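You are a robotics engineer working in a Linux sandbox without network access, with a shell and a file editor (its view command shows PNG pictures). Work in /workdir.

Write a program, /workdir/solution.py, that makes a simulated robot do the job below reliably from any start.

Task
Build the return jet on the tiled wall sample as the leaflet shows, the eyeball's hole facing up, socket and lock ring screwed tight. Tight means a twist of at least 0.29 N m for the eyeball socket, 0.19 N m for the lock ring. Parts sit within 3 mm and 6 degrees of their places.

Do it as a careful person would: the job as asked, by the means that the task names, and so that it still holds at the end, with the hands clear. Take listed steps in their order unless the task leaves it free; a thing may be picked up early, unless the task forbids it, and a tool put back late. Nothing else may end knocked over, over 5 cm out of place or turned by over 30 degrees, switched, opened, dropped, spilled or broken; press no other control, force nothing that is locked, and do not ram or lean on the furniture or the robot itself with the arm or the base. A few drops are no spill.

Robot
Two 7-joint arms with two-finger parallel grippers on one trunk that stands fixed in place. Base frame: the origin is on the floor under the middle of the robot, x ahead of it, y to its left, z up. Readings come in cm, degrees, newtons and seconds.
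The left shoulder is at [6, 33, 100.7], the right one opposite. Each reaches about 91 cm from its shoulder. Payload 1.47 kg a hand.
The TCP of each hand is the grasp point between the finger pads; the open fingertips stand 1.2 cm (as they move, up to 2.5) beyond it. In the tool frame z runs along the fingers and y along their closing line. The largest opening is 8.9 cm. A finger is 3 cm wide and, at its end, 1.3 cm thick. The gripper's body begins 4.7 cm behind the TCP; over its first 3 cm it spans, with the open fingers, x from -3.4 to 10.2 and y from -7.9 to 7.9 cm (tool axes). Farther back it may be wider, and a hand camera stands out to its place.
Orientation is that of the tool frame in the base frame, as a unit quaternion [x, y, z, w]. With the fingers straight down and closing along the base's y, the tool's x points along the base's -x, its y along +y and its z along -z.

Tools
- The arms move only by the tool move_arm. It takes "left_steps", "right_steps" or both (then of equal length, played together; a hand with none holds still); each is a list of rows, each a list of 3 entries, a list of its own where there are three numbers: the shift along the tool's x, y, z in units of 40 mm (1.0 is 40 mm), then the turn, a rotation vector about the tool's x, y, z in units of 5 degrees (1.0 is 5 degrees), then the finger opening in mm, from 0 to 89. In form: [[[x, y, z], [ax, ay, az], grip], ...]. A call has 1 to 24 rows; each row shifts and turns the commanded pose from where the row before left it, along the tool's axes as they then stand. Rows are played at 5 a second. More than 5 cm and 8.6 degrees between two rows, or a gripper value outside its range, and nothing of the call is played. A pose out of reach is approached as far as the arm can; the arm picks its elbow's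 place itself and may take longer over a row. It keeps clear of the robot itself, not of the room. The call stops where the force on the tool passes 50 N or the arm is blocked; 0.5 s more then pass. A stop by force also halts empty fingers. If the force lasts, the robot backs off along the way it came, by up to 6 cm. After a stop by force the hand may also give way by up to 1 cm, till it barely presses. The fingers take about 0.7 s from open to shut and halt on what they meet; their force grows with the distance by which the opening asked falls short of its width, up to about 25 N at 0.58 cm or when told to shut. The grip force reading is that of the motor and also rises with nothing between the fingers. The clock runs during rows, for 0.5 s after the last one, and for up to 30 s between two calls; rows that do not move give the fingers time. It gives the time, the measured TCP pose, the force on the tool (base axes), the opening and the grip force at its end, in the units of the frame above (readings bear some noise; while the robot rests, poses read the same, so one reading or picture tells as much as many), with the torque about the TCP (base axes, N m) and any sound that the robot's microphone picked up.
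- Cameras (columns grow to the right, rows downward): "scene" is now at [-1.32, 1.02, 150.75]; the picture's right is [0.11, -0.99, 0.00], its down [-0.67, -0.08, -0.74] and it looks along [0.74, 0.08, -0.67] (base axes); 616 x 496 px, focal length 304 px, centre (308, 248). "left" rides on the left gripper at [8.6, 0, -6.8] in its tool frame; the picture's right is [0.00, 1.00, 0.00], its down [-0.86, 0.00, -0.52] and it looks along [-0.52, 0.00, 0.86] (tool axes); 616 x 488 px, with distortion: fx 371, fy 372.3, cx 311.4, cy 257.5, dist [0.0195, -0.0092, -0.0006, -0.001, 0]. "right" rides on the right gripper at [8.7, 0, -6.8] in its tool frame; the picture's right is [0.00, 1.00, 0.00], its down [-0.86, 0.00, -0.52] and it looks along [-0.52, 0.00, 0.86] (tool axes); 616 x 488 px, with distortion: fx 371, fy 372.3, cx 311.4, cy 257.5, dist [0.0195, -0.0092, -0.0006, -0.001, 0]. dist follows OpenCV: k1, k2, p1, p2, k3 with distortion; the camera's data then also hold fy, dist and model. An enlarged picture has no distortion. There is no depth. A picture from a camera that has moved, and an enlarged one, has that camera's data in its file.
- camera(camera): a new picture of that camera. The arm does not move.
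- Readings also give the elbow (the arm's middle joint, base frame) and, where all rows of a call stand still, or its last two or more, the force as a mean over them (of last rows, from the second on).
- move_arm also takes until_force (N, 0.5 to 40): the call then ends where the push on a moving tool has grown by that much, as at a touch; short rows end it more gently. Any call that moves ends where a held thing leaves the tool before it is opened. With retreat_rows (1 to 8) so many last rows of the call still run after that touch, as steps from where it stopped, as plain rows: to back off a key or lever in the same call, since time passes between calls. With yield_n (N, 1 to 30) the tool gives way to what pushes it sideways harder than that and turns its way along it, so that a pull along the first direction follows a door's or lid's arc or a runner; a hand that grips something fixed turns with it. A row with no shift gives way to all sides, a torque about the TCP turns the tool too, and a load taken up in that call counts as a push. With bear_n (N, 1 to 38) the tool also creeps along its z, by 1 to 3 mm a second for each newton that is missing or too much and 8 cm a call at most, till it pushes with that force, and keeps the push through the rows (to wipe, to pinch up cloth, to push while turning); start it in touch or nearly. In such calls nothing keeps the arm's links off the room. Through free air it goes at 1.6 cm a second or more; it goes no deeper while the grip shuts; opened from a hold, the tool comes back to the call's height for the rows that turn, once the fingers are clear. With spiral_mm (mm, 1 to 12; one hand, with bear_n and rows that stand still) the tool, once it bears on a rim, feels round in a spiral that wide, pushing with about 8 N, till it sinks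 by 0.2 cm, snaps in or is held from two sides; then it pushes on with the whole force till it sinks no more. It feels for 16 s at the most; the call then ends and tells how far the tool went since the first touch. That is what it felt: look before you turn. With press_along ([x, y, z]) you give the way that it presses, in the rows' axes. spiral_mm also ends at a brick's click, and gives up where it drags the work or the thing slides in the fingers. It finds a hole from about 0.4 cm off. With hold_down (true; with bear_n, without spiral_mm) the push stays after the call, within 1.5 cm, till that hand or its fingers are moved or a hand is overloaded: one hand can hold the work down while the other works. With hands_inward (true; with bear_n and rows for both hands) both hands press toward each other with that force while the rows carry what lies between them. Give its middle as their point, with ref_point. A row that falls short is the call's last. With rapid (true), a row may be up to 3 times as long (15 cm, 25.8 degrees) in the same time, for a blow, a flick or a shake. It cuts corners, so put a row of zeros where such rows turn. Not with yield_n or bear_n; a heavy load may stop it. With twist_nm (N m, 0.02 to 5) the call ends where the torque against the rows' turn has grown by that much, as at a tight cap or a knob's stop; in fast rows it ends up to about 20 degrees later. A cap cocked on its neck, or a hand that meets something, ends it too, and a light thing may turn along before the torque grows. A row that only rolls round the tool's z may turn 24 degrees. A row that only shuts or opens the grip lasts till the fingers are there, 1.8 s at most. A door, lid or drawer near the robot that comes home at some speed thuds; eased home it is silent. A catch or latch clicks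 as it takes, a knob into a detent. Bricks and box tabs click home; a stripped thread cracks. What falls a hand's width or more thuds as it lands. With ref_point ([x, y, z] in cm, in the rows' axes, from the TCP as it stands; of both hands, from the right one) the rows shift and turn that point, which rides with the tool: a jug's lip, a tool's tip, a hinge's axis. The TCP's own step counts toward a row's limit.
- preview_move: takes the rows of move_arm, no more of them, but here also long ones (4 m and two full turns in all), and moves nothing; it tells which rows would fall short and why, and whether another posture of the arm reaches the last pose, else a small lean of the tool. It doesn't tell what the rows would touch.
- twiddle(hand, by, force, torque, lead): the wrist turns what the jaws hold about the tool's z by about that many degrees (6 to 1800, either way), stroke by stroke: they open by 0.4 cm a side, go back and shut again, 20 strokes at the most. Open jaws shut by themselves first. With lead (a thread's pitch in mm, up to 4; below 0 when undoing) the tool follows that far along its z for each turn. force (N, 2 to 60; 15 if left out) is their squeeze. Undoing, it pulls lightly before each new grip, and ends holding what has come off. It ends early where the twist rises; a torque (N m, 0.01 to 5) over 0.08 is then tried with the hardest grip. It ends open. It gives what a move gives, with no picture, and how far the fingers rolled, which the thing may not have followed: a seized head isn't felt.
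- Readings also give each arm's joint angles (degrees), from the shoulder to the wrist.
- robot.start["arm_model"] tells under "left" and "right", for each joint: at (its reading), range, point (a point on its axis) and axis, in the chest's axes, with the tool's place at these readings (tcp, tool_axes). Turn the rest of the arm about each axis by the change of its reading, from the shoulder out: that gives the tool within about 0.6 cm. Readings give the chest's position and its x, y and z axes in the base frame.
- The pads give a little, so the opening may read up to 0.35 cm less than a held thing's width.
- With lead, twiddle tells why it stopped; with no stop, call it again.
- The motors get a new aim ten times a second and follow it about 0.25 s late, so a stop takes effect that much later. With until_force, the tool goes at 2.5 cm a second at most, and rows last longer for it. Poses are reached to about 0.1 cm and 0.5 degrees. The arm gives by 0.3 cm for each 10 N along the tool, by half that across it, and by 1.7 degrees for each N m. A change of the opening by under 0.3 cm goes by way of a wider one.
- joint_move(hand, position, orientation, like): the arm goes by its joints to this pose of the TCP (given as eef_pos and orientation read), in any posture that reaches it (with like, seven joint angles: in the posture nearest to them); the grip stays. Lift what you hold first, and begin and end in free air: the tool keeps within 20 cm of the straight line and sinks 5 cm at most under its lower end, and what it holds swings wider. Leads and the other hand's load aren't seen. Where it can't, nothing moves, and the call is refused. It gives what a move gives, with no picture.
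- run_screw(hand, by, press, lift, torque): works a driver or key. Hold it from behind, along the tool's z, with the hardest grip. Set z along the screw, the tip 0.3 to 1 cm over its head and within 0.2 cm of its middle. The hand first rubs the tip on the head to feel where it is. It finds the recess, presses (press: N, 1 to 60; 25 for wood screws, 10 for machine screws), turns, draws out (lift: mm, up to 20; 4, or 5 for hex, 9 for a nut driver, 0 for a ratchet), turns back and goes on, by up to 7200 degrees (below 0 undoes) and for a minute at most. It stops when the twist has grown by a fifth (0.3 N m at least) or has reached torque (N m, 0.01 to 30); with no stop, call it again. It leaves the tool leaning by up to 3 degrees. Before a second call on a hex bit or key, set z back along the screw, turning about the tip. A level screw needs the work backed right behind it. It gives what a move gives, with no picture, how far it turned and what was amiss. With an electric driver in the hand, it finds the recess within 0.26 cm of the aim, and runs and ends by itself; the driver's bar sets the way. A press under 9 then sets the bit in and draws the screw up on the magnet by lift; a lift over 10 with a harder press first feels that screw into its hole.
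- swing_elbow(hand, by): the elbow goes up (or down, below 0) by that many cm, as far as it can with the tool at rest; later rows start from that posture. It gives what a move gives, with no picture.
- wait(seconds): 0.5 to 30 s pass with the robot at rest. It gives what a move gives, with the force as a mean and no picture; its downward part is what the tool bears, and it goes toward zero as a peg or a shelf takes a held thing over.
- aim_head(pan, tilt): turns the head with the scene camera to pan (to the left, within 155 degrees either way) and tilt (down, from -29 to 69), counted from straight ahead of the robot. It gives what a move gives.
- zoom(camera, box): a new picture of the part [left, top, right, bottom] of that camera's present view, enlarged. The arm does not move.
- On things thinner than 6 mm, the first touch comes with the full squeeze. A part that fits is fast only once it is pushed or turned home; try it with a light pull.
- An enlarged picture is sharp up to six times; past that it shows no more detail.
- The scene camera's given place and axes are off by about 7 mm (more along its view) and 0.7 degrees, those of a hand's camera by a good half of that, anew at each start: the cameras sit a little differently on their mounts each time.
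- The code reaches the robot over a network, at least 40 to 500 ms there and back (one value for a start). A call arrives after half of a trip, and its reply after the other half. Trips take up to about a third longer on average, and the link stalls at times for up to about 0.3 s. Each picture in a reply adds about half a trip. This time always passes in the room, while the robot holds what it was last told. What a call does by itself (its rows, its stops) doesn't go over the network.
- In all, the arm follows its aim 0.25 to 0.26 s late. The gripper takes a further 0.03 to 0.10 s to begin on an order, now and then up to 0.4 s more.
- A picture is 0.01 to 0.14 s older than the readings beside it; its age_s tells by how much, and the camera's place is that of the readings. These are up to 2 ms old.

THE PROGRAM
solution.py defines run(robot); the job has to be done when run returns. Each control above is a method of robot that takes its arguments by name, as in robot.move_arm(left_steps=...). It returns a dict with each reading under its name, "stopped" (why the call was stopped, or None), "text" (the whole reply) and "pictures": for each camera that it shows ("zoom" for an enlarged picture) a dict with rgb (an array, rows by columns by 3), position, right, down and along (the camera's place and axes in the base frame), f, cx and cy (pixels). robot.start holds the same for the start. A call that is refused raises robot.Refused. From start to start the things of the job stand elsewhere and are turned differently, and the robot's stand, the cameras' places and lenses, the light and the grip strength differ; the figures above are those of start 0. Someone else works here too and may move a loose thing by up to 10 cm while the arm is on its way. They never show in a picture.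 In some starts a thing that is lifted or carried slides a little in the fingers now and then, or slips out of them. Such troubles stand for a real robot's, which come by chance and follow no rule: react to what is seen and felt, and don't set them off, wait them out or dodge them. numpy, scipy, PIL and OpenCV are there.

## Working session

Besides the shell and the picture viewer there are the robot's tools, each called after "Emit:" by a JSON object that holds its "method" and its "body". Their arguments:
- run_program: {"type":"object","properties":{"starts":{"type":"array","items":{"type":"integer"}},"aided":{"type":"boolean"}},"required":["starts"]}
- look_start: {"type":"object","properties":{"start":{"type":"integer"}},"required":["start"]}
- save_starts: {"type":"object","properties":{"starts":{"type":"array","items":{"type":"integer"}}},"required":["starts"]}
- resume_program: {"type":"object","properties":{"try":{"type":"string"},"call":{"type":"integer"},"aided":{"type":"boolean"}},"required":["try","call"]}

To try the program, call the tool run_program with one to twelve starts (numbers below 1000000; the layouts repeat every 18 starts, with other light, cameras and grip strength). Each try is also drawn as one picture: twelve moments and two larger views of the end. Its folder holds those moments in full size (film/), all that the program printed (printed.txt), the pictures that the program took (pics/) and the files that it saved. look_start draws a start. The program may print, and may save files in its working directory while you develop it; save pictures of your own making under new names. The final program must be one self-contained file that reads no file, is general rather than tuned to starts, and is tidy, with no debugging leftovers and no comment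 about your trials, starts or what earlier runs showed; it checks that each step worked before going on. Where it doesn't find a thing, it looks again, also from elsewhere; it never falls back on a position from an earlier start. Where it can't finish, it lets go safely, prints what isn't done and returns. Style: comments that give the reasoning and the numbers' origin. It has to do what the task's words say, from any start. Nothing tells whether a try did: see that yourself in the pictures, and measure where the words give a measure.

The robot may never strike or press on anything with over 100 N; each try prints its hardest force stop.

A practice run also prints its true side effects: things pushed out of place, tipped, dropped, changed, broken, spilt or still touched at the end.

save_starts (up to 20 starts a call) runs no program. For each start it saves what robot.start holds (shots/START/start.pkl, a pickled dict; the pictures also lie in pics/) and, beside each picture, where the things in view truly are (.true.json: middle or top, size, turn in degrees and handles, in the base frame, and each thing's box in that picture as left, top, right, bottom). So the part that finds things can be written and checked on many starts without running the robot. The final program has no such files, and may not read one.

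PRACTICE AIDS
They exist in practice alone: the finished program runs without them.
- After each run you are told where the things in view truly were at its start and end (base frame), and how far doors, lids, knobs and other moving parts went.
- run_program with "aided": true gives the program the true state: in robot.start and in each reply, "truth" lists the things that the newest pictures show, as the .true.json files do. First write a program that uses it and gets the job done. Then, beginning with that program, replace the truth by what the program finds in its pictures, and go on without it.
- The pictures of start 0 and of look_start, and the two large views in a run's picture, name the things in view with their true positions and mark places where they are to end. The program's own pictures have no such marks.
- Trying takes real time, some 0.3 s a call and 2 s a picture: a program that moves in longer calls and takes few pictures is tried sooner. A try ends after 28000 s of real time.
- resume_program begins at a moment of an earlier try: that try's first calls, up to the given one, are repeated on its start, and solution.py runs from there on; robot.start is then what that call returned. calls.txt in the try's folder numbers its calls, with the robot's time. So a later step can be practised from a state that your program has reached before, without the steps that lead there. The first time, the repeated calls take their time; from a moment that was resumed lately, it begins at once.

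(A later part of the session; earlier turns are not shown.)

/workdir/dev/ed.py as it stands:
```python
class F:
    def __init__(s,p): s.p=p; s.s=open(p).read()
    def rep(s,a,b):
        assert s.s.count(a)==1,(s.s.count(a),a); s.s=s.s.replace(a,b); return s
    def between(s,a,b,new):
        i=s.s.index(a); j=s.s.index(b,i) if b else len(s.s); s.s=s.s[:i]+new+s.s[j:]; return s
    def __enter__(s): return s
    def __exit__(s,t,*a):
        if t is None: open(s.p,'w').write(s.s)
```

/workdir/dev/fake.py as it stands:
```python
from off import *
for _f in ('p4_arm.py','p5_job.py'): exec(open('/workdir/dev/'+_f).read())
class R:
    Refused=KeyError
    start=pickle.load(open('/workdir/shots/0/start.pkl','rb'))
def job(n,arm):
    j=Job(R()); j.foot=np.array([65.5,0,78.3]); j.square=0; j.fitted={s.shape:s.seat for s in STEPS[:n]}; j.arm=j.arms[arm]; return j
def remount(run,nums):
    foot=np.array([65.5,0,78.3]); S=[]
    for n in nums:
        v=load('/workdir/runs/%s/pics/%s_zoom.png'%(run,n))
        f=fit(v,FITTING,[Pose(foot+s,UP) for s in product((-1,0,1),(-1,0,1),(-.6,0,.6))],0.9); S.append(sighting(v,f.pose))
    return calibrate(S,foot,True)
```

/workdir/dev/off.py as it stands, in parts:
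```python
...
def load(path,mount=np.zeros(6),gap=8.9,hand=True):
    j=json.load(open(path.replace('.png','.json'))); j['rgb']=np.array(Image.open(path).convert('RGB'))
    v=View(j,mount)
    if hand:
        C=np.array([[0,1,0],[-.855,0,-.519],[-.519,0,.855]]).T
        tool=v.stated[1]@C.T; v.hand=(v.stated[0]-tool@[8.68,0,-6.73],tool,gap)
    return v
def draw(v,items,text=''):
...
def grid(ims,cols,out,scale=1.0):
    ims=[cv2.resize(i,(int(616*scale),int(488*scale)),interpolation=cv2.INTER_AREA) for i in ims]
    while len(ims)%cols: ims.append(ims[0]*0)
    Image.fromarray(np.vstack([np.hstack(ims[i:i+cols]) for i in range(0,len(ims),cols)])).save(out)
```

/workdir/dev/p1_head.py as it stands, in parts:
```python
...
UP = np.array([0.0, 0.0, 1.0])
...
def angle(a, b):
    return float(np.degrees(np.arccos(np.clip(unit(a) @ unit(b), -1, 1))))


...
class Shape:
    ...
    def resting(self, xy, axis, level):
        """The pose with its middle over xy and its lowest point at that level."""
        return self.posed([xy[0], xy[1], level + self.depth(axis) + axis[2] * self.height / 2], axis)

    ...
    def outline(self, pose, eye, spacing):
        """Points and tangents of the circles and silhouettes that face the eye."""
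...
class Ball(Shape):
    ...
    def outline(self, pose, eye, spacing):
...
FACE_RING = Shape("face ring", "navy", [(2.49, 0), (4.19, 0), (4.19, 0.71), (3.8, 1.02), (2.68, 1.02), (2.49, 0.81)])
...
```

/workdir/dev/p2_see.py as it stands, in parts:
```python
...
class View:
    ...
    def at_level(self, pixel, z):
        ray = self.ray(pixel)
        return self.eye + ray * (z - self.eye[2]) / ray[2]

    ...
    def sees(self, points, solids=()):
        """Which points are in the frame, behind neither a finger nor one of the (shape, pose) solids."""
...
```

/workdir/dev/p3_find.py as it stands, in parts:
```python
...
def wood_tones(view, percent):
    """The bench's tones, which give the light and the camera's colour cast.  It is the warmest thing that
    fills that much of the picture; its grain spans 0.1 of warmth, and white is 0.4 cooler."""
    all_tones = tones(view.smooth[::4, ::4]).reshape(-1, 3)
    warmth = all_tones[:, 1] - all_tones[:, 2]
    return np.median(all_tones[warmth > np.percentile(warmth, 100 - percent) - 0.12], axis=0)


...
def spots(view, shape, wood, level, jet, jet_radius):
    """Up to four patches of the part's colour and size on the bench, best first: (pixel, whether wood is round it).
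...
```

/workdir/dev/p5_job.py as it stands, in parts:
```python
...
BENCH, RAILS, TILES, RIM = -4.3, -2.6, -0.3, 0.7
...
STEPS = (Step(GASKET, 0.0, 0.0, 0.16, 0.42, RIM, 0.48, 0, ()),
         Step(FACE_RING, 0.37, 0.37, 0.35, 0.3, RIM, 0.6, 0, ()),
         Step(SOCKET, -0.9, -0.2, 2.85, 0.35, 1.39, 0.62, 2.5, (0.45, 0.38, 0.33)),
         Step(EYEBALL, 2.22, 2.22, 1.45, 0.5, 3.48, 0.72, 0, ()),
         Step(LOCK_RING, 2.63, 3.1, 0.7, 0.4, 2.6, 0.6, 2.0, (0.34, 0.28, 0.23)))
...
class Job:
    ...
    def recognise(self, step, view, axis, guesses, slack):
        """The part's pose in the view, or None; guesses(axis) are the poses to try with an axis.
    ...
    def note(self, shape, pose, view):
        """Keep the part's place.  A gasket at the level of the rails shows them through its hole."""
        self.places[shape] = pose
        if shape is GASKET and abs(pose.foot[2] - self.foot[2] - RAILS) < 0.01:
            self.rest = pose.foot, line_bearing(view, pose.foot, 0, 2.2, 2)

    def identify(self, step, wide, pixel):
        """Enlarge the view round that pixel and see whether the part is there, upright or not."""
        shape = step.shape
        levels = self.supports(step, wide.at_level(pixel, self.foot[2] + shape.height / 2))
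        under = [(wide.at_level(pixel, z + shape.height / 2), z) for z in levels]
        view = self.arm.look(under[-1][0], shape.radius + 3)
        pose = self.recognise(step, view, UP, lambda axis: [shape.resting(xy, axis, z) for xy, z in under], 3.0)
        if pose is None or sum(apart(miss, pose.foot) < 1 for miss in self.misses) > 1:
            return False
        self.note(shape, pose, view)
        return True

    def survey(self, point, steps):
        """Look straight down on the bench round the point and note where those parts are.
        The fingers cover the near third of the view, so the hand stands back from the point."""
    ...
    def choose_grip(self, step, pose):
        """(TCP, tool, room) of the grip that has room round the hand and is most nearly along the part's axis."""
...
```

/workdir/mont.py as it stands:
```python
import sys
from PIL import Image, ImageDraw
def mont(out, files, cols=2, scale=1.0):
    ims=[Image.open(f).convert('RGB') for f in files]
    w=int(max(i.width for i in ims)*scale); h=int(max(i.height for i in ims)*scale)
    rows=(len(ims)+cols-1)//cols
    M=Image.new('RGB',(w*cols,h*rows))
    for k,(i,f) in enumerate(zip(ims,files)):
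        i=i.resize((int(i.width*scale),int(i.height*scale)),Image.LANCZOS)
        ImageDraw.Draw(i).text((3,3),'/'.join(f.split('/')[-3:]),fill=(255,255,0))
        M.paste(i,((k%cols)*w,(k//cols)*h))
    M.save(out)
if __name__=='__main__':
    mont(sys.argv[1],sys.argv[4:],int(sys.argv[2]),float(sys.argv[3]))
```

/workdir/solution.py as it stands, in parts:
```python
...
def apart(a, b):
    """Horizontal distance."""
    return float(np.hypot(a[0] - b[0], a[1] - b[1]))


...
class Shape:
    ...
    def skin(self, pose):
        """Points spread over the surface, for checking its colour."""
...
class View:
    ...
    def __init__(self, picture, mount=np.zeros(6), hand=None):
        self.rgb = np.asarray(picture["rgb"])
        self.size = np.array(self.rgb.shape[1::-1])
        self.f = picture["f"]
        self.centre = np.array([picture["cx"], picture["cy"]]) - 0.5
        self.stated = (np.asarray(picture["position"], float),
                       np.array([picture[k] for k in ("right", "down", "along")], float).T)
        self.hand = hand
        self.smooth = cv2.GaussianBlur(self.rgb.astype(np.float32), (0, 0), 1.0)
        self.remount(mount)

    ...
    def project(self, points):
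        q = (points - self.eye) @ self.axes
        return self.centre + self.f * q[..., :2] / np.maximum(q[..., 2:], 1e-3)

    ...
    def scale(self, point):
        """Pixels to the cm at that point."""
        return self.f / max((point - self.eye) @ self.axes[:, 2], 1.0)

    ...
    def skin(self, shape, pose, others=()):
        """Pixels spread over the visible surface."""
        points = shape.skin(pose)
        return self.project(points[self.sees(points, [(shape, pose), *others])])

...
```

View /tmp/m1.png

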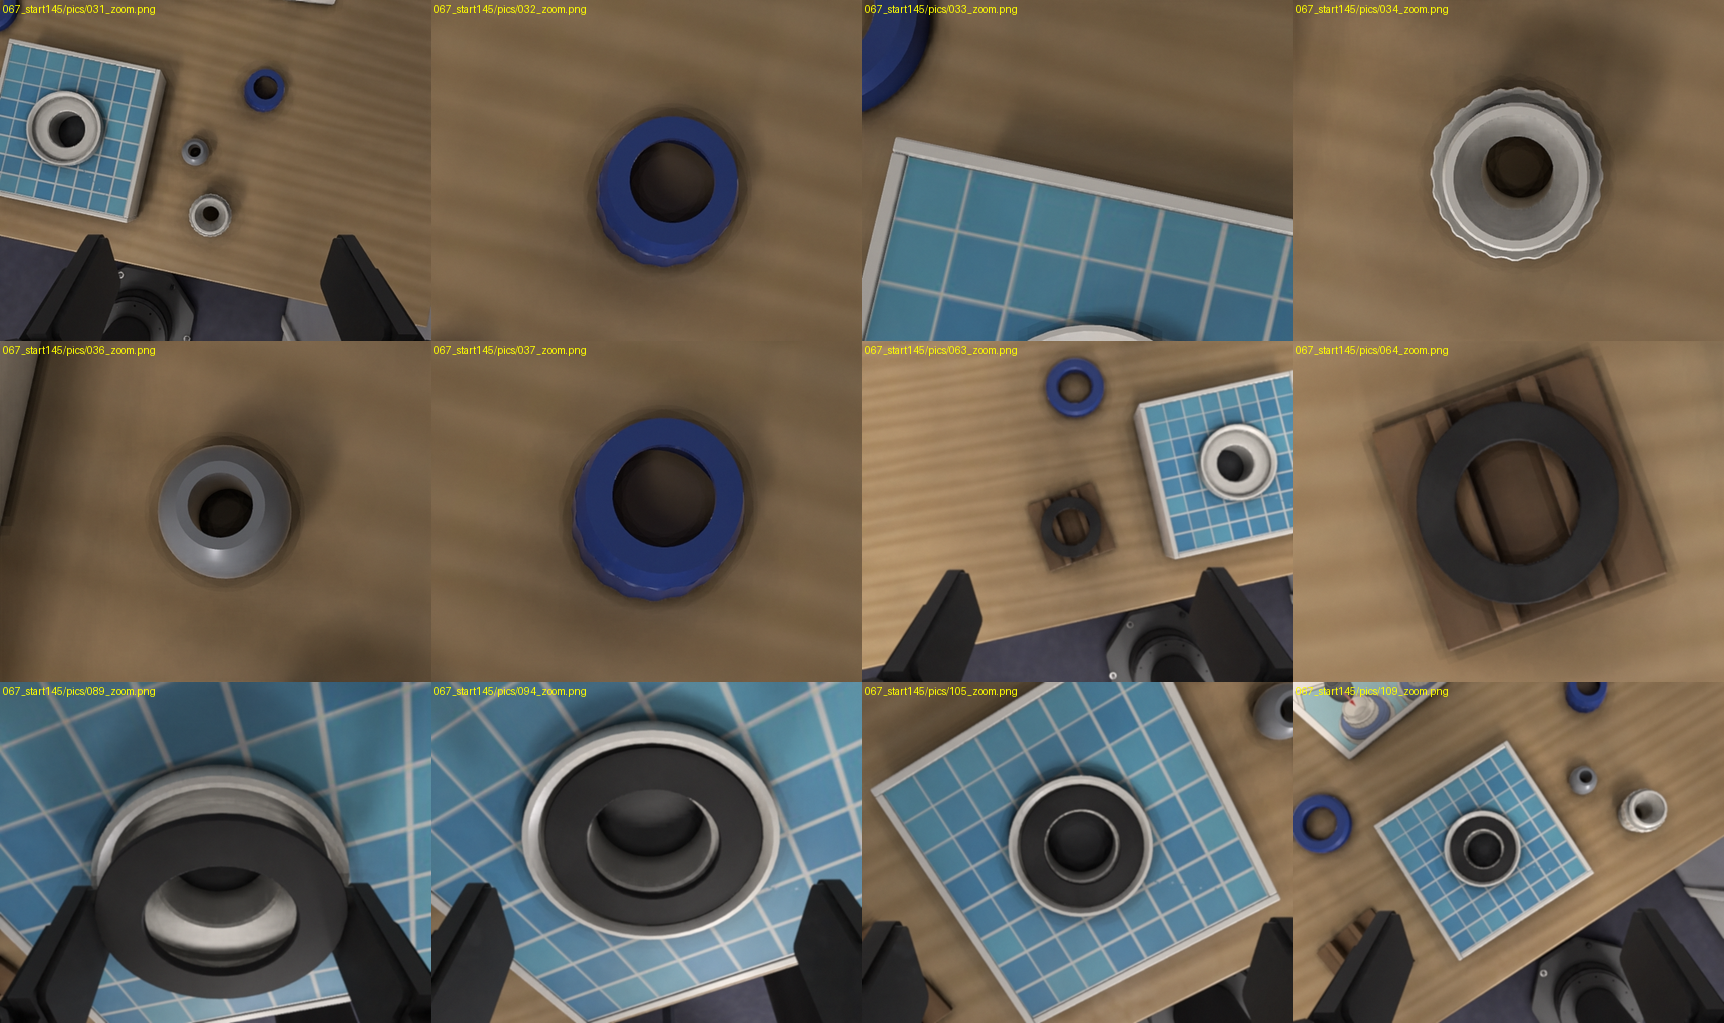

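```bash
cd /workdir/dev; cat > t145.py <<'E'
from fake import *
m,foot,e=remount('067_start145',['013','017','021','025']); print(m,foot,e)
P='/workdir/runs/067_start145/pics/%s_zoom.png'
j=job(0,0); j.foot=foot; wide=load(P%'031',m); j.arm.wood=wood_tones(wide,15)
st=STEPS[1]; level=foot[2]+BENCH+FACE_RING.height/2
sp=spots(wide,FACE_RING,j.arm.wood,level,foot,2.6); print(sp,[wide.at_level(p,level) for p,_ in sp])
ims=[]
for (p,_),n in zip(sp,('032','033')):
    v=load(P%n,m); xy=wide.at_level(p,level)
    pose=j.recognise(st,v,UP,lambda ax:[FACE_RING.resting(xy,ax,foot[2]+BENCH)],3.0); print(n,pose)
    if pose is not None:
        pts,tg=FACE_RING.outline(pose,v.eye,0.22); print('in frame',v.sees(pts).mean(), 'tilt',angle(pose.axis,UP))
        ims.append(draw(v,[(FACE_RING,pose)],n))
        try: print(j.choose_grip(st,pose))
        except Trouble as t: print(t)
if ims: grid(ims,2,'/tmp/m2.png')
E
python3 t145.py; cat off.py; cat mk.sh; ls
```

```text
[-0.025 -0.063  0.128 -0.048 -0.439  0.014] [65.502  0.    78.3  ] 0.006678006265552988
[((np.int64(372), np.int64(119)), np.True_), ((np.int64(20), np.int64(17)), np.True_)] [array([ 78.303, -24.031,  74.51 ]), array([81.298, 13.969, 74.51 ])]
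032 None
033 Pose(foot=array([79.29 , 10.697, 80.955]), axis=array([0.246, 0.957, 0.15 ]))
in frame 0.1543859649122807 tilt 81.35121420552026
the face ring is out of reach
import json, glob, pickle, time, sys
from PIL import Image
for _f in ('p1_head.py','p2_see.py','p3_find.py'): exec(open('/workdir/dev/'+_f).read())
PARTS = (GASKET, FACE_RING, SOCKET, EYEBALL, LOCK_RING)
np.set_printoptions(suppress=True,precision=3,linewidth=200)
def load(path,mount=np.zeros(6),gap=8.9,hand=True):
    j=json.load(open(path.replace('.png','.json'))); j['rgb']=np.array(Image.open(path).convert('RGB'))
    v=View(j,mount)
    if hand:
        C=np.array([[0,1,0],[-.855,0,-.519],[-.519,0,.855]]).T
        tool=v.stated[1]@C.T; v.hand=(v.stated[0]-tool@[8.68,0,-6.73],tool,gap)
    return v
def draw(v,items,text=''):
    im=v.rgb.copy()
    for shape,pose,*o in items:
        P,px,n=v.outline(shape,pose,*o)
        if len(P)==0: continue
        off,c=v.edges(px,n,2.0); ok=(c>FAINT)&(abs(off)<max(1,0.03*v.scale(pose.foot)))
        for u,k in zip(px,ok): cv2.circle(im,(int(round(u[0]*16)),int(round(u[1]*16))),20,(0,255,0) if k else (255,0,0),-1,cv2.LINE_AA,4)
    cv2.putText(im,text,(5,18),0,0.55,(255,255,0),2)
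    return im
def grid(ims,cols,out,scale=1.0):
    ims=[cv2.resize(i,(int(616*scale),int(488*scale)),interpolation=cv2.INTER_AREA) for i in ims]
    while len(ims)%cols: ims.append(ims[0]*0)
    Image.fromarray(np.vstack([np.hstack(ims[i:i+cols]) for i in range(0,len(ims),cols)])).save(out)
#!/bin/bash
cd /workdir/dev; cat p1_head.py p2_see.py p3_find.py p4_arm.py p5_job.py "$@" > ../solution.py; python3 -m py_compile ../solution.py && wc -l ../solution.py
MM.pkl
ba.py
bak
dat.py
dbg.py
ds7.pkl
e1.py
e10.py
e11.py
e12.py
e13.py
e2.py
e3.py
e4.py
e5.py
e6.py
e7.py
e8.py
e9.py
ed.py
fake.py
g1.py
g2.py
g3.py
g4.py
g5.py
g6.py
g7.py
g8.py
g9.py
geo.py
lg.sh
lib0.py
lib1.py
m7.pkl
m7b.pkl
mk.sh
off.py
p1_head.py
p2_see.py
p3_find.py
p4_arm.py
p5_job.py
pic.py
sh.sh
sum.sh
t1.py
t10.py
t103.py
t109.py
t109b.py
t11.py
t12.py
t13.py
t14.py
t145.py
t15.py
t16.py
t17.py
t18.py
t19.py
t2.py
t20.py
t21.py
t22.py
t23.py
t24.py
t25.py
t26.py
t3.py
t4.py
t5.py
t6.py
t7.py
t8.py
t9.py
tcal.py
tcal2.py
theld.py
theld2.py
woods.pkl
x1.py
x10.py
x11.py
x12.py
x13.py
x14.py
x2.py
x3.py
x4.py
x5.py
x6.py
x7.py
x8.py
x9.py
```

```bash
cd /workdir/dev; python3 - <<'E'
from ed import F
with F('p5_job.py') as f:
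    f.rep("""        if pose is None or sum(apart(miss, pose.foot) < 1 for miss in self.misses) > 1:
            return False
        self.note(shape, pose, view)
""","""        if pose is None or sum(apart(miss, pose.foot) < 1 for miss in self.misses) > 1:
            return False
        # A sliver at the picture's edge matches in almost any pose; it is left for a nearer survey.
        if view.sees(shape.skin(pose)).mean() < 0.6:
            return False
        self.note(shape, pose, view)
""")
E
./mk.sh; diff ../solution.py bak/solution_final_d.py
cat > tsliver.py <<'E'
# replay the two first surveys of saved runs; show the share in view of every accepted sighting
from fake import *
import sys
for run in sys.argv[1:]:
    Z=sorted(glob.glob('/workdir/runs/%s/pics/*zoom.png'%run)); F=[json.load(open(z.replace('.png','.json'))) for z in Z]
    nums=[z[-12:-9] for z in Z]
    wides=[i for i,f in enumerate(F) if f['f']<400 and f['along'][2]<-0.98 and f['position'][2]>105][:2]
    out=[]
    for arm,w in enumerate(wides):
        try: m,foot,e=remount(run,nums[w-4:w])
        except Exception as x: out.append('?'); continue
        j=job(0,arm); j.foot=foot; wide=load(Z[w],m); j.arm.wood=wood_tones(wide,15)
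        if arm==0: places={}
        j.places=places
        views=[load(Z[i],m) for i in range(w+1,len(Z)) if np.allclose(F[i]['position'],F[w]['position'],atol=0.05) and i<w+12]
        it=iter(views); j.arm.look=lambda point=None,radius=None: wide if point is None else min(views,key=lambda v: np.linalg.norm(v.project(point)-v.size/2)/v.scale(point)+abs(np.log(v.scale(point)*radius/244))) if views else wide
        j.use_for=lambda p: None; j.travel=lambda *a: None
        rec=j.recognise
        def recog(step,view,*a):
            p=rec(step,view,*a)
            if p is not None: out.append('%s%s %.2f t%.0f'%('RL'[arm],step.shape.name.split()[-2][:4]+step.shape.name.split()[-1][:3],view.sees(step.shape.skin(p)).mean(),angle(p.axis,UP)))
            return p
        j.recognise=recog
        j.survey(j.foot+[0,22*j.arm.side,0],[s for s in STEPS if s.shape not in j.places])
    print(run,len(places),' | '.join(out),flush=True)
E
nproc; ls ../runs | grep -E '^06[67]_' | xargs -P 4 -n 3 python3 tsliver.py 2>&1 | sort
```

```text
1498 ../solution.py
958,960d957
<         # A sliver at the picture's edge matches in almost any pose; it is left for a nearer survey.
<         if view.sees(shape.skin(pose)).mean() < 0.6:
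<             return False
2
066_start131 5 Reyebsoc 1.00 t0 | Rjeteye 1.00 t0 | Rlockrin 1.00 t0 | Lrubbgas 1.00 t0 | Lfacerin 1.00 t0
066_start132 5 Reyebsoc 1.00 t0 | Rjeteye 1.00 t0 | Rlockrin 1.00 t0 | Lrubbgas 1.00 t0 | Lfacerin 1.00 t0
066_start133 5 Reyebsoc 1.00 t0 | Rjeteye 1.00 t0 | Rlockrin 1.00 t0 | Lrubbgas 1.00 t0 | Lfacerin 1.00 t0
066_start134 5 Reyebsoc 1.00 t0 | Rjeteye 1.00 t0 | Rlockrin 1.00 t0 | Lrubbgas 1.00 t0 | Lfacerin 1.00 t0
066_start135 5 Reyebsoc 1.00 t0 | Rjeteye 1.00 t0 | Rlockrin 1.00 t0 | Lrubbgas 1.00 t0 | Lfacerin 1.00 t0
066_start136 5 Reyebsoc 1.00 t0 | Rjeteye 1.00 t0 | Rlockrin 1.00 t0 | Lrubbgas 1.00 t0 | Lfacerin 1.00 t0
066_start137 5 Reyebsoc 1.00 t0 | Rjeteye 1.00 t0 | Rlockrin 1.00 t0 | Lrubbgas 1.00 t0 | Lfacerin 1.00 t0
066_start138 5 Reyebsoc 1.00 t0 | Rjeteye 1.00 t0 | Rlockrin 1.00 t0 | Lrubbgas 1.00 t0 | Lfacerin 1.00 t0
066_start139 5 Reyebsoc 1.00 t0 | Rjeteye 1.00 t0 | Rlockrin 1.00 t0 | Lrubbgas 1.00 t0 | Lfacerin 1.00 t0
066_start140 5 Reyebsoc 1.00 t0 | Rjeteye 1.00 t0 | Rlockrin 1.00 t0 | Lrubbgas 1.00 t0 | Lfacerin 1.00 t0
066_start141 5 Reyebsoc 1.00 t0 | Rjeteye 1.00 t0 | Rlockrin 1.00 t0 | Lrubbgas 1.00 t0 | Lfacerin 1.00 t0
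066_start142 5 Reyebsoc 1.00 t0 | Rjeteye 1.00 t0 | Rlockrin 1.00 t0 | Lrubbgas 1.00 t0 | Lfacerin 1.00 t0
067_start143 5 Reyebsoc 1.00 t0 | Rjeteye 1.00 t0 | Rlockrin 1.00 t0 | Lrubbgas 1.00 t0 | Lfacerin 1.00 t0
067_start144 5 Reyebsoc 1.00 t0 | Rjeteye 1.00 t0 | Rlockrin 1.00 t0 | Lrubbgas 1.00 t0 | Lfacerin 1.00 t0
067_start145 4 Rfacerin 0.16 t81 | Reyebsoc 1.00 t0 | Rjeteye 1.00 t0 | Rlockrin 1.00 t0 | Lrubbgas 1.00 t0
067_start146 5 Reyebsoc 1.00 t0 | Rjeteye 1.00 t0 | Rlockrin 1.00 t0 | Lrubbgas 1.00 t0 | Lfacerin 1.00 t0
067_start147 5 Reyebsoc 1.00 t0 | Rjeteye 1.00 t0 | Rlockrin 1.00 t0 | Lrubbgas 1.00 t0 | Lfacerin 1.00 t0
067_start148 4 Reyebsoc 1.00 t0 | Rjeteye 1.00 t0 | Lrubbgas 1.00 t0 | Lfacerin 1.00 t0
067_start149 5 Reyebsoc 1.00 t0 | Rjeteye 1.00 t0 | Rlockrin 1.00 t0 | Lrubbgas 1.00 t0 | Lfacerin 1.00 t0
067_start150 5 Reyebsoc 1.00 t0 | Rjeteye 1.00 t0 | Rlockrin 1.00 t0 | Lrubbgas 1.00 t0 | Lfacerin 1.00 t0
067_start151 5 Reyebsoc 1.00 t0 | Rjeteye 1.00 t0 | Rlockrin 1.00 t0 | Lrubbgas 1.00 t0 | Lfacerin 1.00 t0
067_start152 5 Reyebsoc 1.00 t0 | Rjeteye 1.00 t0 | Rlockrin 1.00 t0 | Lrubbgas 1.00 t0 | Lfacerin 1.00 t0
067_start153 5 Reyebsoc 1.00 t0 | Rjeteye 1.00 t0 | Rlockrin 1.00 t0 | Lrubbgas 1.00 t0 | Lfacerin 1.00 t0
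067_start154 5 Reyebsoc 1.00 t0 | Rjeteye 1.00 t0 | Rlockrin 1.00 t0 | Lrubbgas 1.00 t0 | Lfacerin 1.00 t0
```

```bash
cd /workdir; cat runs/067_start148/printed.txt; P=runs/067_start148/pics; python3 - <<'E'
import glob,json,subprocess
Z=sorted(glob.glob('/workdir/runs/067_start148/pics/*zoom.png')); F=[json.load(open(z.replace('.png','.json'))) for z in Z]
w=[i for i,f in enumerate(F) if f['f']<400 and f['along'][2]<-0.98 and f['position'][2]>105]; print([Z[i][-12:] for i in w])
subprocess.run(['python3','mont.py','/tmp/m1.png','4','0.7']+Z[w[0]:w[0]+6]+[Z[i] for i in w[1:3]])
E
```

```text
The rubber gasket is in place.
Looking again: the face ring is not where it was.
The face ring is in place.
The eyeball socket is in place and holds 0.45 N m.
The jet eyeball is in place.
The lock ring is in place and holds 0.34 N m.
The eyeball's hole faces up, 0.7 degrees off.
['030_zoom.png', '059_zoom.png', '115_zoom.png', '236_zoom.png']
```

View /tmp/m1.png

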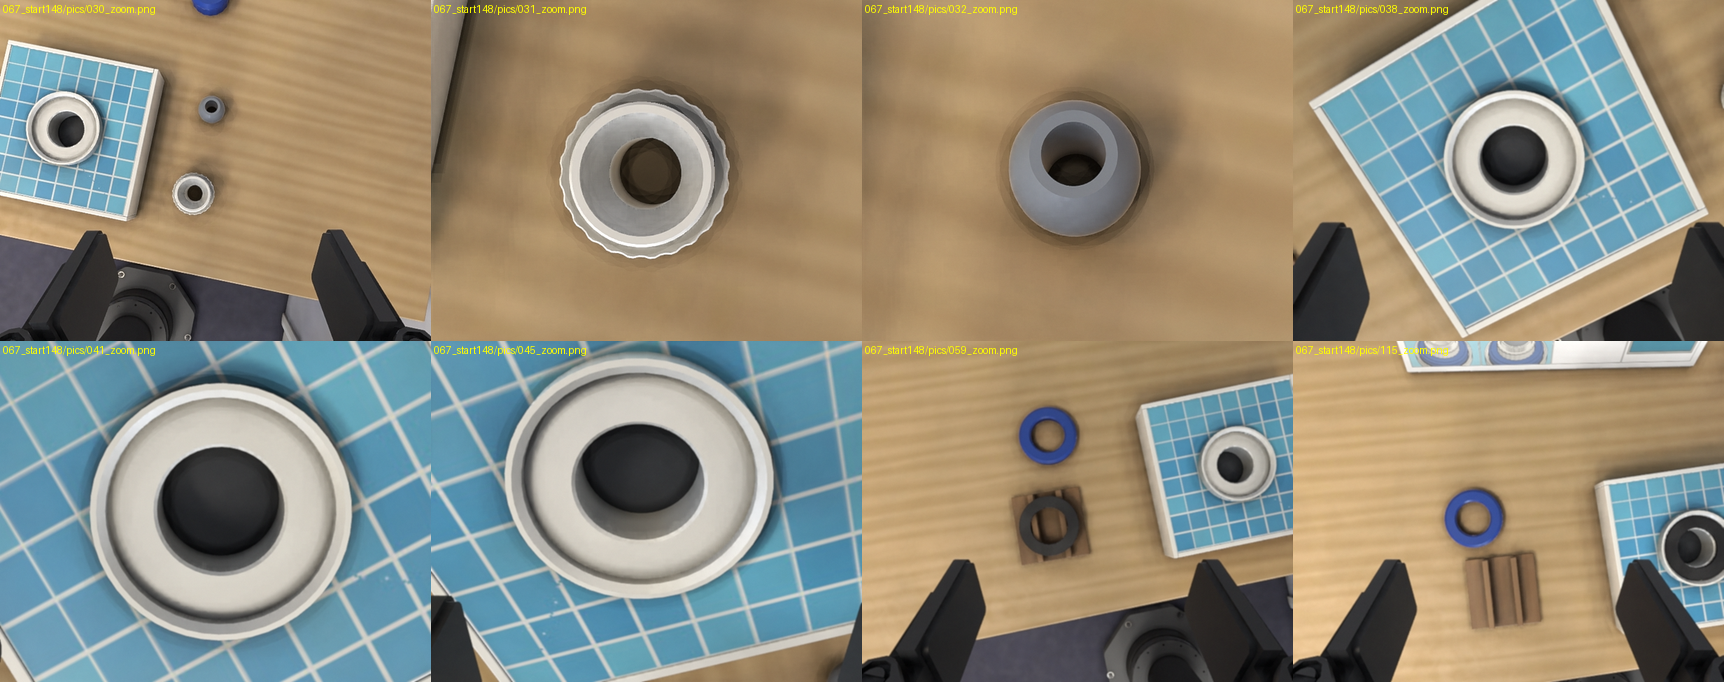

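```bash
cd /workdir; md5sum solution.py; cp solution.py dev/bak/solution_final_e.py; awk 'length>120' solution.py | wc -l
```

```text
680190cc9960f2f7ed5773dd94c4d137  solution.py
0
```

Emit:
{"method": "run_program", "body": {"starts": [155,156,157,158,159,160,161,162,163,164,165,166]}}

```text
start 155: the program ran to its end; ended at 605 s after 263 calls; force stops 0; side effects: none; picture: runs/068_start155/film.png
truly, at the start (base frame, cm): rubber gasket middle [58.1, 23.8, 75.9], turned -61.0 degrees; face ring middle [81.8, 20.2, 74.5], turned -78.0 degrees; jet eyeball middle [69.9, -19.7, 75.4], turned -87.0 degrees; eyeball socket middle [57.7, -23.5, 76.2], turned -63.0 degrees; lock ring middle [76.9, -23.1, 75.1], turned -94.0 degrees; gasket rest middle [58.1, 23.8, 74.8], turned -61.0 degrees; tiled wall sample middle [65.5, 0.0, 76.5], turned -90.0 degrees; leaflet middle [95.6, -11.5, 87.3], turned -85.0 degrees
truly, at the end (base frame, cm): rubber gasket middle [65.5, 0.0, 78.5], turned -80.0 degrees; face ring middle [65.5, 0.0, 79.2], turned -96.0 degrees; jet eyeball middle [65.5, 0.0, 81.9], turned -67.0 degrees; eyeball socket middle [65.5, 0.0, 79.6], turned 90.0 degrees; lock ring middle [65.5, 0.0, 82.0], turned -95.0 degrees; gasket rest middle [58.1, 23.8, 74.8], turned -61.0 degrees
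The rubber gasket is in place.
Looking again: the face ring is not where it was.
The face ring is in place.
The eyeball socket is in place and holds 0.45 N m.
The jet eyeball is in place.
The lock ring is in place and holds 0.34 N m.
The eyeball's hole faces up, 0.1 degrees off.

start 156: the program ran to its end; ended at 578 s after 267 calls; force stops 0; side effects: none; picture: runs/068_start156/film.png
truly, at the start (base frame, cm): rubber gasket middle [60.3, 21.0, 75.9], turned -84.0 degrees; face ring middle [83.9, 23.1, 74.5], turned -100.0 degrees; jet eyeball middle [67.9, -17.3, 75.4], turned -56.0 degrees; eyeball socket middle [59.9, -21.2, 76.2], turned -78.0 degrees; lock ring middle [75.4, -23.6, 75.1], turned -80.0 degrees; gasket rest middle [60.3, 21.0, 74.8], turned -84.0 degrees; tiled wall sample middle [65.5, 0.0, 76.5], turned -90.0 degrees
truly, at the end (base frame, cm): rubber gasket middle [65.4, -0.2, 78.5], turned -101.0 degrees; face ring middle [65.4, -0.2, 79.2], turned -125.0 degrees; jet eyeball middle [65.4, -0.1, 81.9], turned -42.0 degrees; eyeball socket middle [65.4, -0.1, 79.6], turned 75.0 degrees; lock ring middle [65.4, -0.1, 82.0], turned 120.0 degrees; gasket rest middle [60.3, 21.0, 74.8], turned -84.0 degrees
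The rubber gasket is in place.
Looking again: the face ring is not where it was.
The face ring is in place.
The eyeball socket is in place and holds 0.45 N m.
The jet eyeball is in place.
The lock ring is in place and holds 0.34 N m.
The eyeball's hole faces up, 0.2 degrees off.

start 157: the program ran to its end; ended at 516 s after 234 calls; force stops 0; side effects: none; picture: runs/068_start157/film.png
truly, at the start (base frame, cm): rubber gasket middle [63.4, 20.0, 75.9], turned -94.0 degrees; face ring middle [75.8, 26.5, 74.5], turned -102.0 degrees; jet eyeball middle [70.1, -25.7, 75.4], turned -100.0 degrees; eyeball socket middle [54.0, -18.4, 76.2], turned -108.0 degrees; lock ring middle [80.2, -20.6, 75.1], turned -88.0 degrees; tiled wall sample middle [65.5, 0.0, 76.5], turned -90.0 degrees; gasket rest middle [63.4, 20.0, 74.8], turned -94.0 degrees
truly, at the end (base frame, cm): rubber gasket middle [65.6, -0.1, 78.5], turned -110.0 degrees; face ring middle [65.5, 0.0, 79.2], turned -125.0 degrees; jet eyeball middle [65.5, 0.0, 81.9], turned -75.0 degrees; eyeball socket middle [65.5, 0.0, 79.6], turned 43.0 degrees; lock ring middle [65.5, 0.0, 82.0], turned -85.0 degrees; gasket rest middle [63.4, 20.0, 74.8], turned -94.0 degrees
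The rubber gasket is in place.
The face ring is in place.
The eyeball socket is in place and holds 0.45 N m.
The jet eyeball is in place.
The lock ring is in place and holds 0.34 N m.
The eyeball's hole faces up, 2.5 degrees off.

start 158: the program ran to its end; ended at 549 s after 239 calls; force stops 0; side effects: none; picture: runs/068_start158/film.png
truly, at the start (base frame, cm): rubber gasket middle [59.5, 19.7, 75.9], turned -118.0 degrees; face ring middle [77.9, 17.3, 74.5], turned -99.0 degrees; jet eyeball middle [63.5, -17.4, 75.4], turned -72.0 degrees; eyeball socket middle [54.1, -17.5, 76.2], turned -87.0 degrees; lock ring middle [71.2, -27.4, 75.1], turned -100.0 degrees; gasket rest middle [59.5, 19.7, 74.8], turned -118.0 degrees; tiled wall sample middle [65.5, 0.0, 76.5], turned -90.0 degrees
truly, at the end (base frame, cm): rubber gasket middle [65.5, -0.1, 78.5], turned -134.0 degrees; face ring middle [65.5, 0.0, 79.2], turned -115.0 degrees; jet eyeball middle [65.5, 0.0, 81.9], turned -54.0 degrees; eyeball socket middle [65.5, 0.0, 79.6], turned 59.0 degrees; lock ring middle [65.5, 0.0, 82.0], turned -103.0 degrees; gasket rest middle [59.5, 19.7, 74.8], turned -118.0 degrees
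The rubber gasket is in place.
The face ring is in place.
The eyeball socket is in place and holds 0.45 N m.
The jet eyeball is in place.
The lock ring is in place and holds 0.34 N m.
The eyeball's hole faces up, 0.6 degrees off.

start 159: the program ran to its end; ended at 557 s after 250 calls; force stops 0; side effects: none; picture: runs/068_start159/film.png
truly, at the start (base frame, cm): rubber gasket middle [57.5, 19.3, 75.9], turned -92.0 degrees; face ring middle [76.8, 20.8, 74.5], turned -84.0 degrees; jet eyeball middle [67.0, -15.5, 75.4], turned -114.0 degrees; eyeball socket middle [56.8, -18.4, 76.2], turned -96.0 degrees; lock ring middle [73.6, -24.2, 75.1], turned -97.0 degrees; gasket rest middle [57.5, 19.3, 74.8], turned -92.0 degrees; tiled wall sample middle [65.5, 0.0, 76.5], turned -90.0 degrees
truly, at the end (base frame, cm): rubber gasket middle [65.5, -0.1, 78.5], turned -105.0 degrees; face ring middle [65.5, 0.0, 79.2], turned -103.0 degrees; jet eyeball middle [65.4, 0.0, 81.9], turned -104.0 degrees; eyeball socket middle [65.4, 0.0, 79.6], turned 53.0 degrees; lock ring middle [65.4, 0.0, 82.0], turned 167.0 degrees; gasket rest middle [57.5, 19.4, 74.8], turned -92.0 degrees
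The rubber gasket is in place.
The face ring is in place.
The eyeball socket is in place and holds 0.45 N m.
The jet eyeball is in place.
The lock ring is in place and holds 0.34 N m.
The eyeball's hole faces up, 1.2 degrees off.

start 160: the program ran to its end; ended at 574 s after 244 calls; force stops 0; side effects: none; picture: runs/068_start160/film.png
truly, at the start (base frame, cm): rubber gasket middle [60.6, 21.2, 75.9], turned -100.0 degrees; face ring middle [75.6, 27.7, 74.5], turned -85.0 degrees; jet eyeball middle [68.6, -17.7, 75.4], turned -114.0 degrees; eyeball socket middle [57.9, -17.6, 76.2], turned -100.0 degrees; lock ring middle [73.6, -25.8, 75.1], turned -83.0 degrees; gasket rest middle [60.6, 21.2, 74.8], turned -100.0 degrees; tiled wall sample middle [65.5, 0.0, 76.5], turned -90.0 degrees
truly, at the end (base frame, cm): rubber gasket middle [65.5, -0.1, 78.5], turned -116.0 degrees; face ring middle [65.5, 0.0, 79.2], turned -115.0 degrees; jet eyeball middle [65.5, 0.0, 82.0], turned -101.0 degrees; eyeball socket middle [65.5, 0.0, 79.6], turned 46.0 degrees; lock ring middle [65.5, 0.0, 82.0], turned 9.0 degrees; gasket rest middle [60.6, 21.2, 74.8], turned -100.0 degrees
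The rubber gasket is in place.
Looking again: the face ring is not where it was.
The face ring is in place.
The eyeball socket is in place and holds 0.45 N m.
The jet eyeball is in place.
The lock ring is in place and holds 0.34 N m.
The eyeball's hole faces up, 1.6 degrees off.

start 161: the program ran to its end; ended at 532 s after 224 calls; force stops 0; side effects: none; picture: runs/068_start161/film.png
truly, at the start (base frame, cm): rubber gasket middle [61.4, 23.4, 75.9], turned -95.0 degrees; face ring middle [74.7, 21.4, 74.5], turned -110.0 degrees; jet eyeball middle [67.3, -17.4, 75.4], turned -107.0 degrees; eyeball socket middle [53.7, -21.9, 76.2], turned -96.0 degrees; lock ring middle [71.4, -28.2, 75.1], turned -106.0 degrees; tiled wall sample middle [65.5, 0.0, 76.5], turned -90.0 degrees; gasket rest middle [61.4, 23.4, 74.8], turned -95.0 degrees
truly, at the end (base frame, cm): rubber gasket middle [65.5, 0.0, 78.5], turned -114.0 degrees; face ring middle [65.5, 0.0, 79.2], turned -128.0 degrees; jet eyeball middle [65.5, 0.0, 81.9], turned -94.0 degrees; eyeball socket middle [65.5, 0.0, 79.6], turned 56.0 degrees; lock ring middle [65.5, 0.0, 82.0], turned 0.0 degrees; gasket rest middle [61.4, 23.5, 74.8], turned -95.0 degrees
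The rubber gasket is in place.
The face ring is in place.
The eyeball socket is in place and holds 0.45 N m.
The jet eyeball is in place.
The lock ring is in place and holds 0.34 N m.
The eyeball's hole faces up, 0.6 degrees off.

start 162: the program ran to its end; ended at 555 s after 239 calls; force stops 0; side effects: none; picture: runs/068_start162/film.png
truly, at the start (base frame, cm): rubber gasket middle [61.4, 23.7, 75.9], turned -72.0 degrees; face ring middle [82.7, 23.5, 74.5], turned -96.0 degrees; jet eyeball middle [66.1, -15.9, 75.4], turned -114.0 degrees; eyeball socket middle [62.7, -24.5, 76.2], turned -103.0 degrees; lock ring middle [74.3, -15.3, 75.1], turned -94.0 degrees; gasket rest middle [61.4, 23.7, 74.8], turned -72.0 degrees; tiled wall sample middle [65.5, 0.0, 76.5], turned -90.0 degrees
truly, at the end (base frame, cm): rubber gasket middle [65.5, 0.0, 78.5], turned -90.0 degrees; face ring middle [65.5, 0.0, 79.2], turned -118.0 degrees; jet eyeball middle [65.5, 0.0, 81.9], turned -104.0 degrees; eyeball socket middle [65.5, 0.0, 79.6], turned 54.0 degrees; lock ring middle [65.5, 0.0, 82.0], turned 169.0 degrees; gasket rest middle [61.4, 23.7, 74.8], turned -72.0 degrees
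The rubber gasket is in place.
The face ring is in place.
The eyeball socket is in place and holds 0.45 N m.
The jet eyeball is in place.
The lock ring is in place and holds 0.34 N m.
The eyeball's hole faces up, 1.3 degrees off.

start 163: the program ran to its end; ended at 573 s after 249 calls; force stops 0; side effects: none; picture: runs/068_start163/film.png
truly, at the start (base frame, cm): rubber gasket middle [62.1, 22.7, 75.9], turned -83.0 degrees; face ring middle [81.8, 17.8, 74.5], turned -95.0 degrees; jet eyeball middle [66.4, -16.9, 75.4], turned -62.0 degrees; eyeball socket middle [58.3, -20.9, 76.2], turned -89.0 degrees; lock ring middle [77.2, -24.7, 75.1], turned -90.0 degrees; tiled wall sample middle [65.5, 0.0, 76.5], turned -90.0 degrees; gasket rest middle [62.1, 22.7, 74.8], turned -83.0 degrees
truly, at the end (base frame, cm): rubber gasket middle [65.5, 0.0, 78.5], turned -100.0 degrees; face ring middle [65.5, 0.0, 79.2], turned -112.0 degrees; jet eyeball middle [65.5, 0.0, 81.9], turned -47.0 degrees; eyeball socket middle [65.5, 0.0, 79.6], turned 66.0 degrees; lock ring middle [65.5, 0.0, 82.0], turned -85.0 degrees; gasket rest middle [62.1, 22.7, 74.8], turned -83.0 degrees
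The rubber gasket is in place.
The face ring is in place.
The eyeball socket is in place and holds 0.45 N m.
The jet eyeball is in place.
The lock ring is in place and holds 0.34 N m.
The eyeball's hole faces up, 0.1 degrees off.

start 164: the program ran to its end; ended at 609 s after 241 calls; force stops 0; side effects: none; picture: runs/068_start164/film.png
truly, at the start (base frame, cm): rubber gasket middle [58.7, 25.7, 75.9], turned -96.0 degrees; face ring middle [73.8, 25.9, 74.5], turned -121.0 degrees; jet eyeball middle [70.1, -22.0, 75.4], turned -99.0 degrees; eyeball socket middle [61.9, -23.1, 76.2], turned -113.0 degrees; lock ring middle [81.6, -22.0, 75.1], turned -84.0 degrees; gasket rest middle [58.7, 25.7, 74.8], turned -96.0 degrees; tiled wall sample middle [65.5, 0.0, 76.5], turned -90.0 degrees
truly, at the end (base frame, cm): rubber gasket middle [65.5, 0.0, 78.5], turned -116.0 degrees; face ring middle [65.4, 0.0, 79.2], turned -144.0 degrees; jet eyeball middle [65.4, 0.0, 81.9], turned -72.0 degrees; eyeball socket middle [65.5, 0.0, 79.6], turned 39.0 degrees; lock ring middle [65.5, 0.0, 82.0], turned -82.0 degrees; gasket rest middle [58.7, 25.7, 74.8], turned -96.0 degrees
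The rubber gasket is in place.
The face ring is in place.
The eyeball socket is in place and holds 0.45 N m.
The jet eyeball is in place.
The lock ring is in place and holds 0.34 N m.
The eyeball's hole faces up, 2.0 degrees off.

start 165: the program ran to its end; ended at 533 s after 232 calls; force stops 0; side effects: none; picture: runs/068_start165/film.png
truly, at the start (base frame, cm): rubber gasket middle [63.0, 27.0, 75.9], turned -94.0 degrees; face ring middle [80.1, 22.4, 74.5], turned -71.0 degrees; jet eyeball middle [69.1, -16.7, 75.4], turned -60.0 degrees; eyeball socket middle [56.5, -20.4, 76.2], turned -113.0 degrees; lock ring middle [68.4, -27.9, 75.1], turned -69.0 degrees; gasket rest middle [63.0, 27.0, 74.8], turned -94.0 degrees; tiled wall sample middle [65.5, 0.0, 76.5], turned -90.0 degrees
truly, at the end (base frame, cm): rubber gasket middle [65.5, -0.1, 78.5], turned -118.0 degrees; face ring middle [65.5, 0.0, 79.2], turned -92.0 degrees; jet eyeball middle [65.5, 0.0, 81.9], turned -51.0 degrees; eyeball socket middle [65.5, 0.0, 79.6], turned 39.0 degrees; lock ring middle [65.5, 0.0, 82.0], turned -117.0 degrees; gasket rest middle [63.1, 27.0, 74.8], turned -94.0 degrees
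The rubber gasket is in place.
The face ring is in place.
The eyeball socket is in place and holds 0.45 N m.
The jet eyeball is in place.
The lock ring is in place and holds 0.34 N m.
The eyeball's hole faces up, 0.3 degrees off.

start 166: the program ran to its end; ended at 589 s after 260 calls; force stops 0; side effects: none; picture: runs/068_start166/film.png
truly, at the start (base frame, cm): rubber gasket middle [62.6, 25.8, 75.9], turned -92.0 degrees; face ring middle [75.6, 23.6, 74.5], turned -96.0 degrees; jet eyeball middle [72.7, -18.3, 75.4], turned -77.0 degrees; eyeball socket middle [60.4, -18.3, 76.2], turned -127.0 degrees; lock ring middle [89.8, -14.6, 75.1], turned -92.0 degrees; tiled wall sample middle [65.5, 0.0, 76.5], turned -90.0 degrees; scaled impeller middle [57.0, 82.0, 77.5], turned -90.0 degrees
truly, at the end (base frame, cm): rubber gasket middle [65.4, -0.1, 78.5], turned -110.0 degrees; face ring middle [65.4, 0.0, 79.2], turned -120.0 degrees; jet eyeball middle [65.5, 0.0, 81.9], turned -70.0 degrees; eyeball socket middle [65.5, 0.0, 79.6], turned 19.0 degrees; lock ring middle [65.5, 0.0, 82.0], turned -107.0 degrees; gasket rest middle [62.6, 25.9, 74.8], turned -92.0 degrees
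The rubber gasket is in place.
Looking again: the face ring is not where it was.
The face ring is in place.
The eyeball socket is in place and holds 0.45 N m.
The jet eyeball is in place.
The lock ring is in place and holds 0.34 N m.
The eyeball's hole faces up, 1.0 degrees off.
```

```bash
cd /workdir; md5sum solution.py dev/bak/solution_final_e.py; L=""; for s in $(seq 155 166); do L="$L $(ls runs/068_start$s/pics/*zoom.png | tail -1)"; done; python3 mont.py /tmp/m1.png 4 0.6 $L; ls runs/068_start166
```

```text
680190cc9960f2f7ed5773dd94c4d137  solution.py
680190cc9960f2f7ed5773dd94c4d137  dev/bak/solution_final_e.py
calls.txt
film
film.png
pics
printed.txt
solution.py
```

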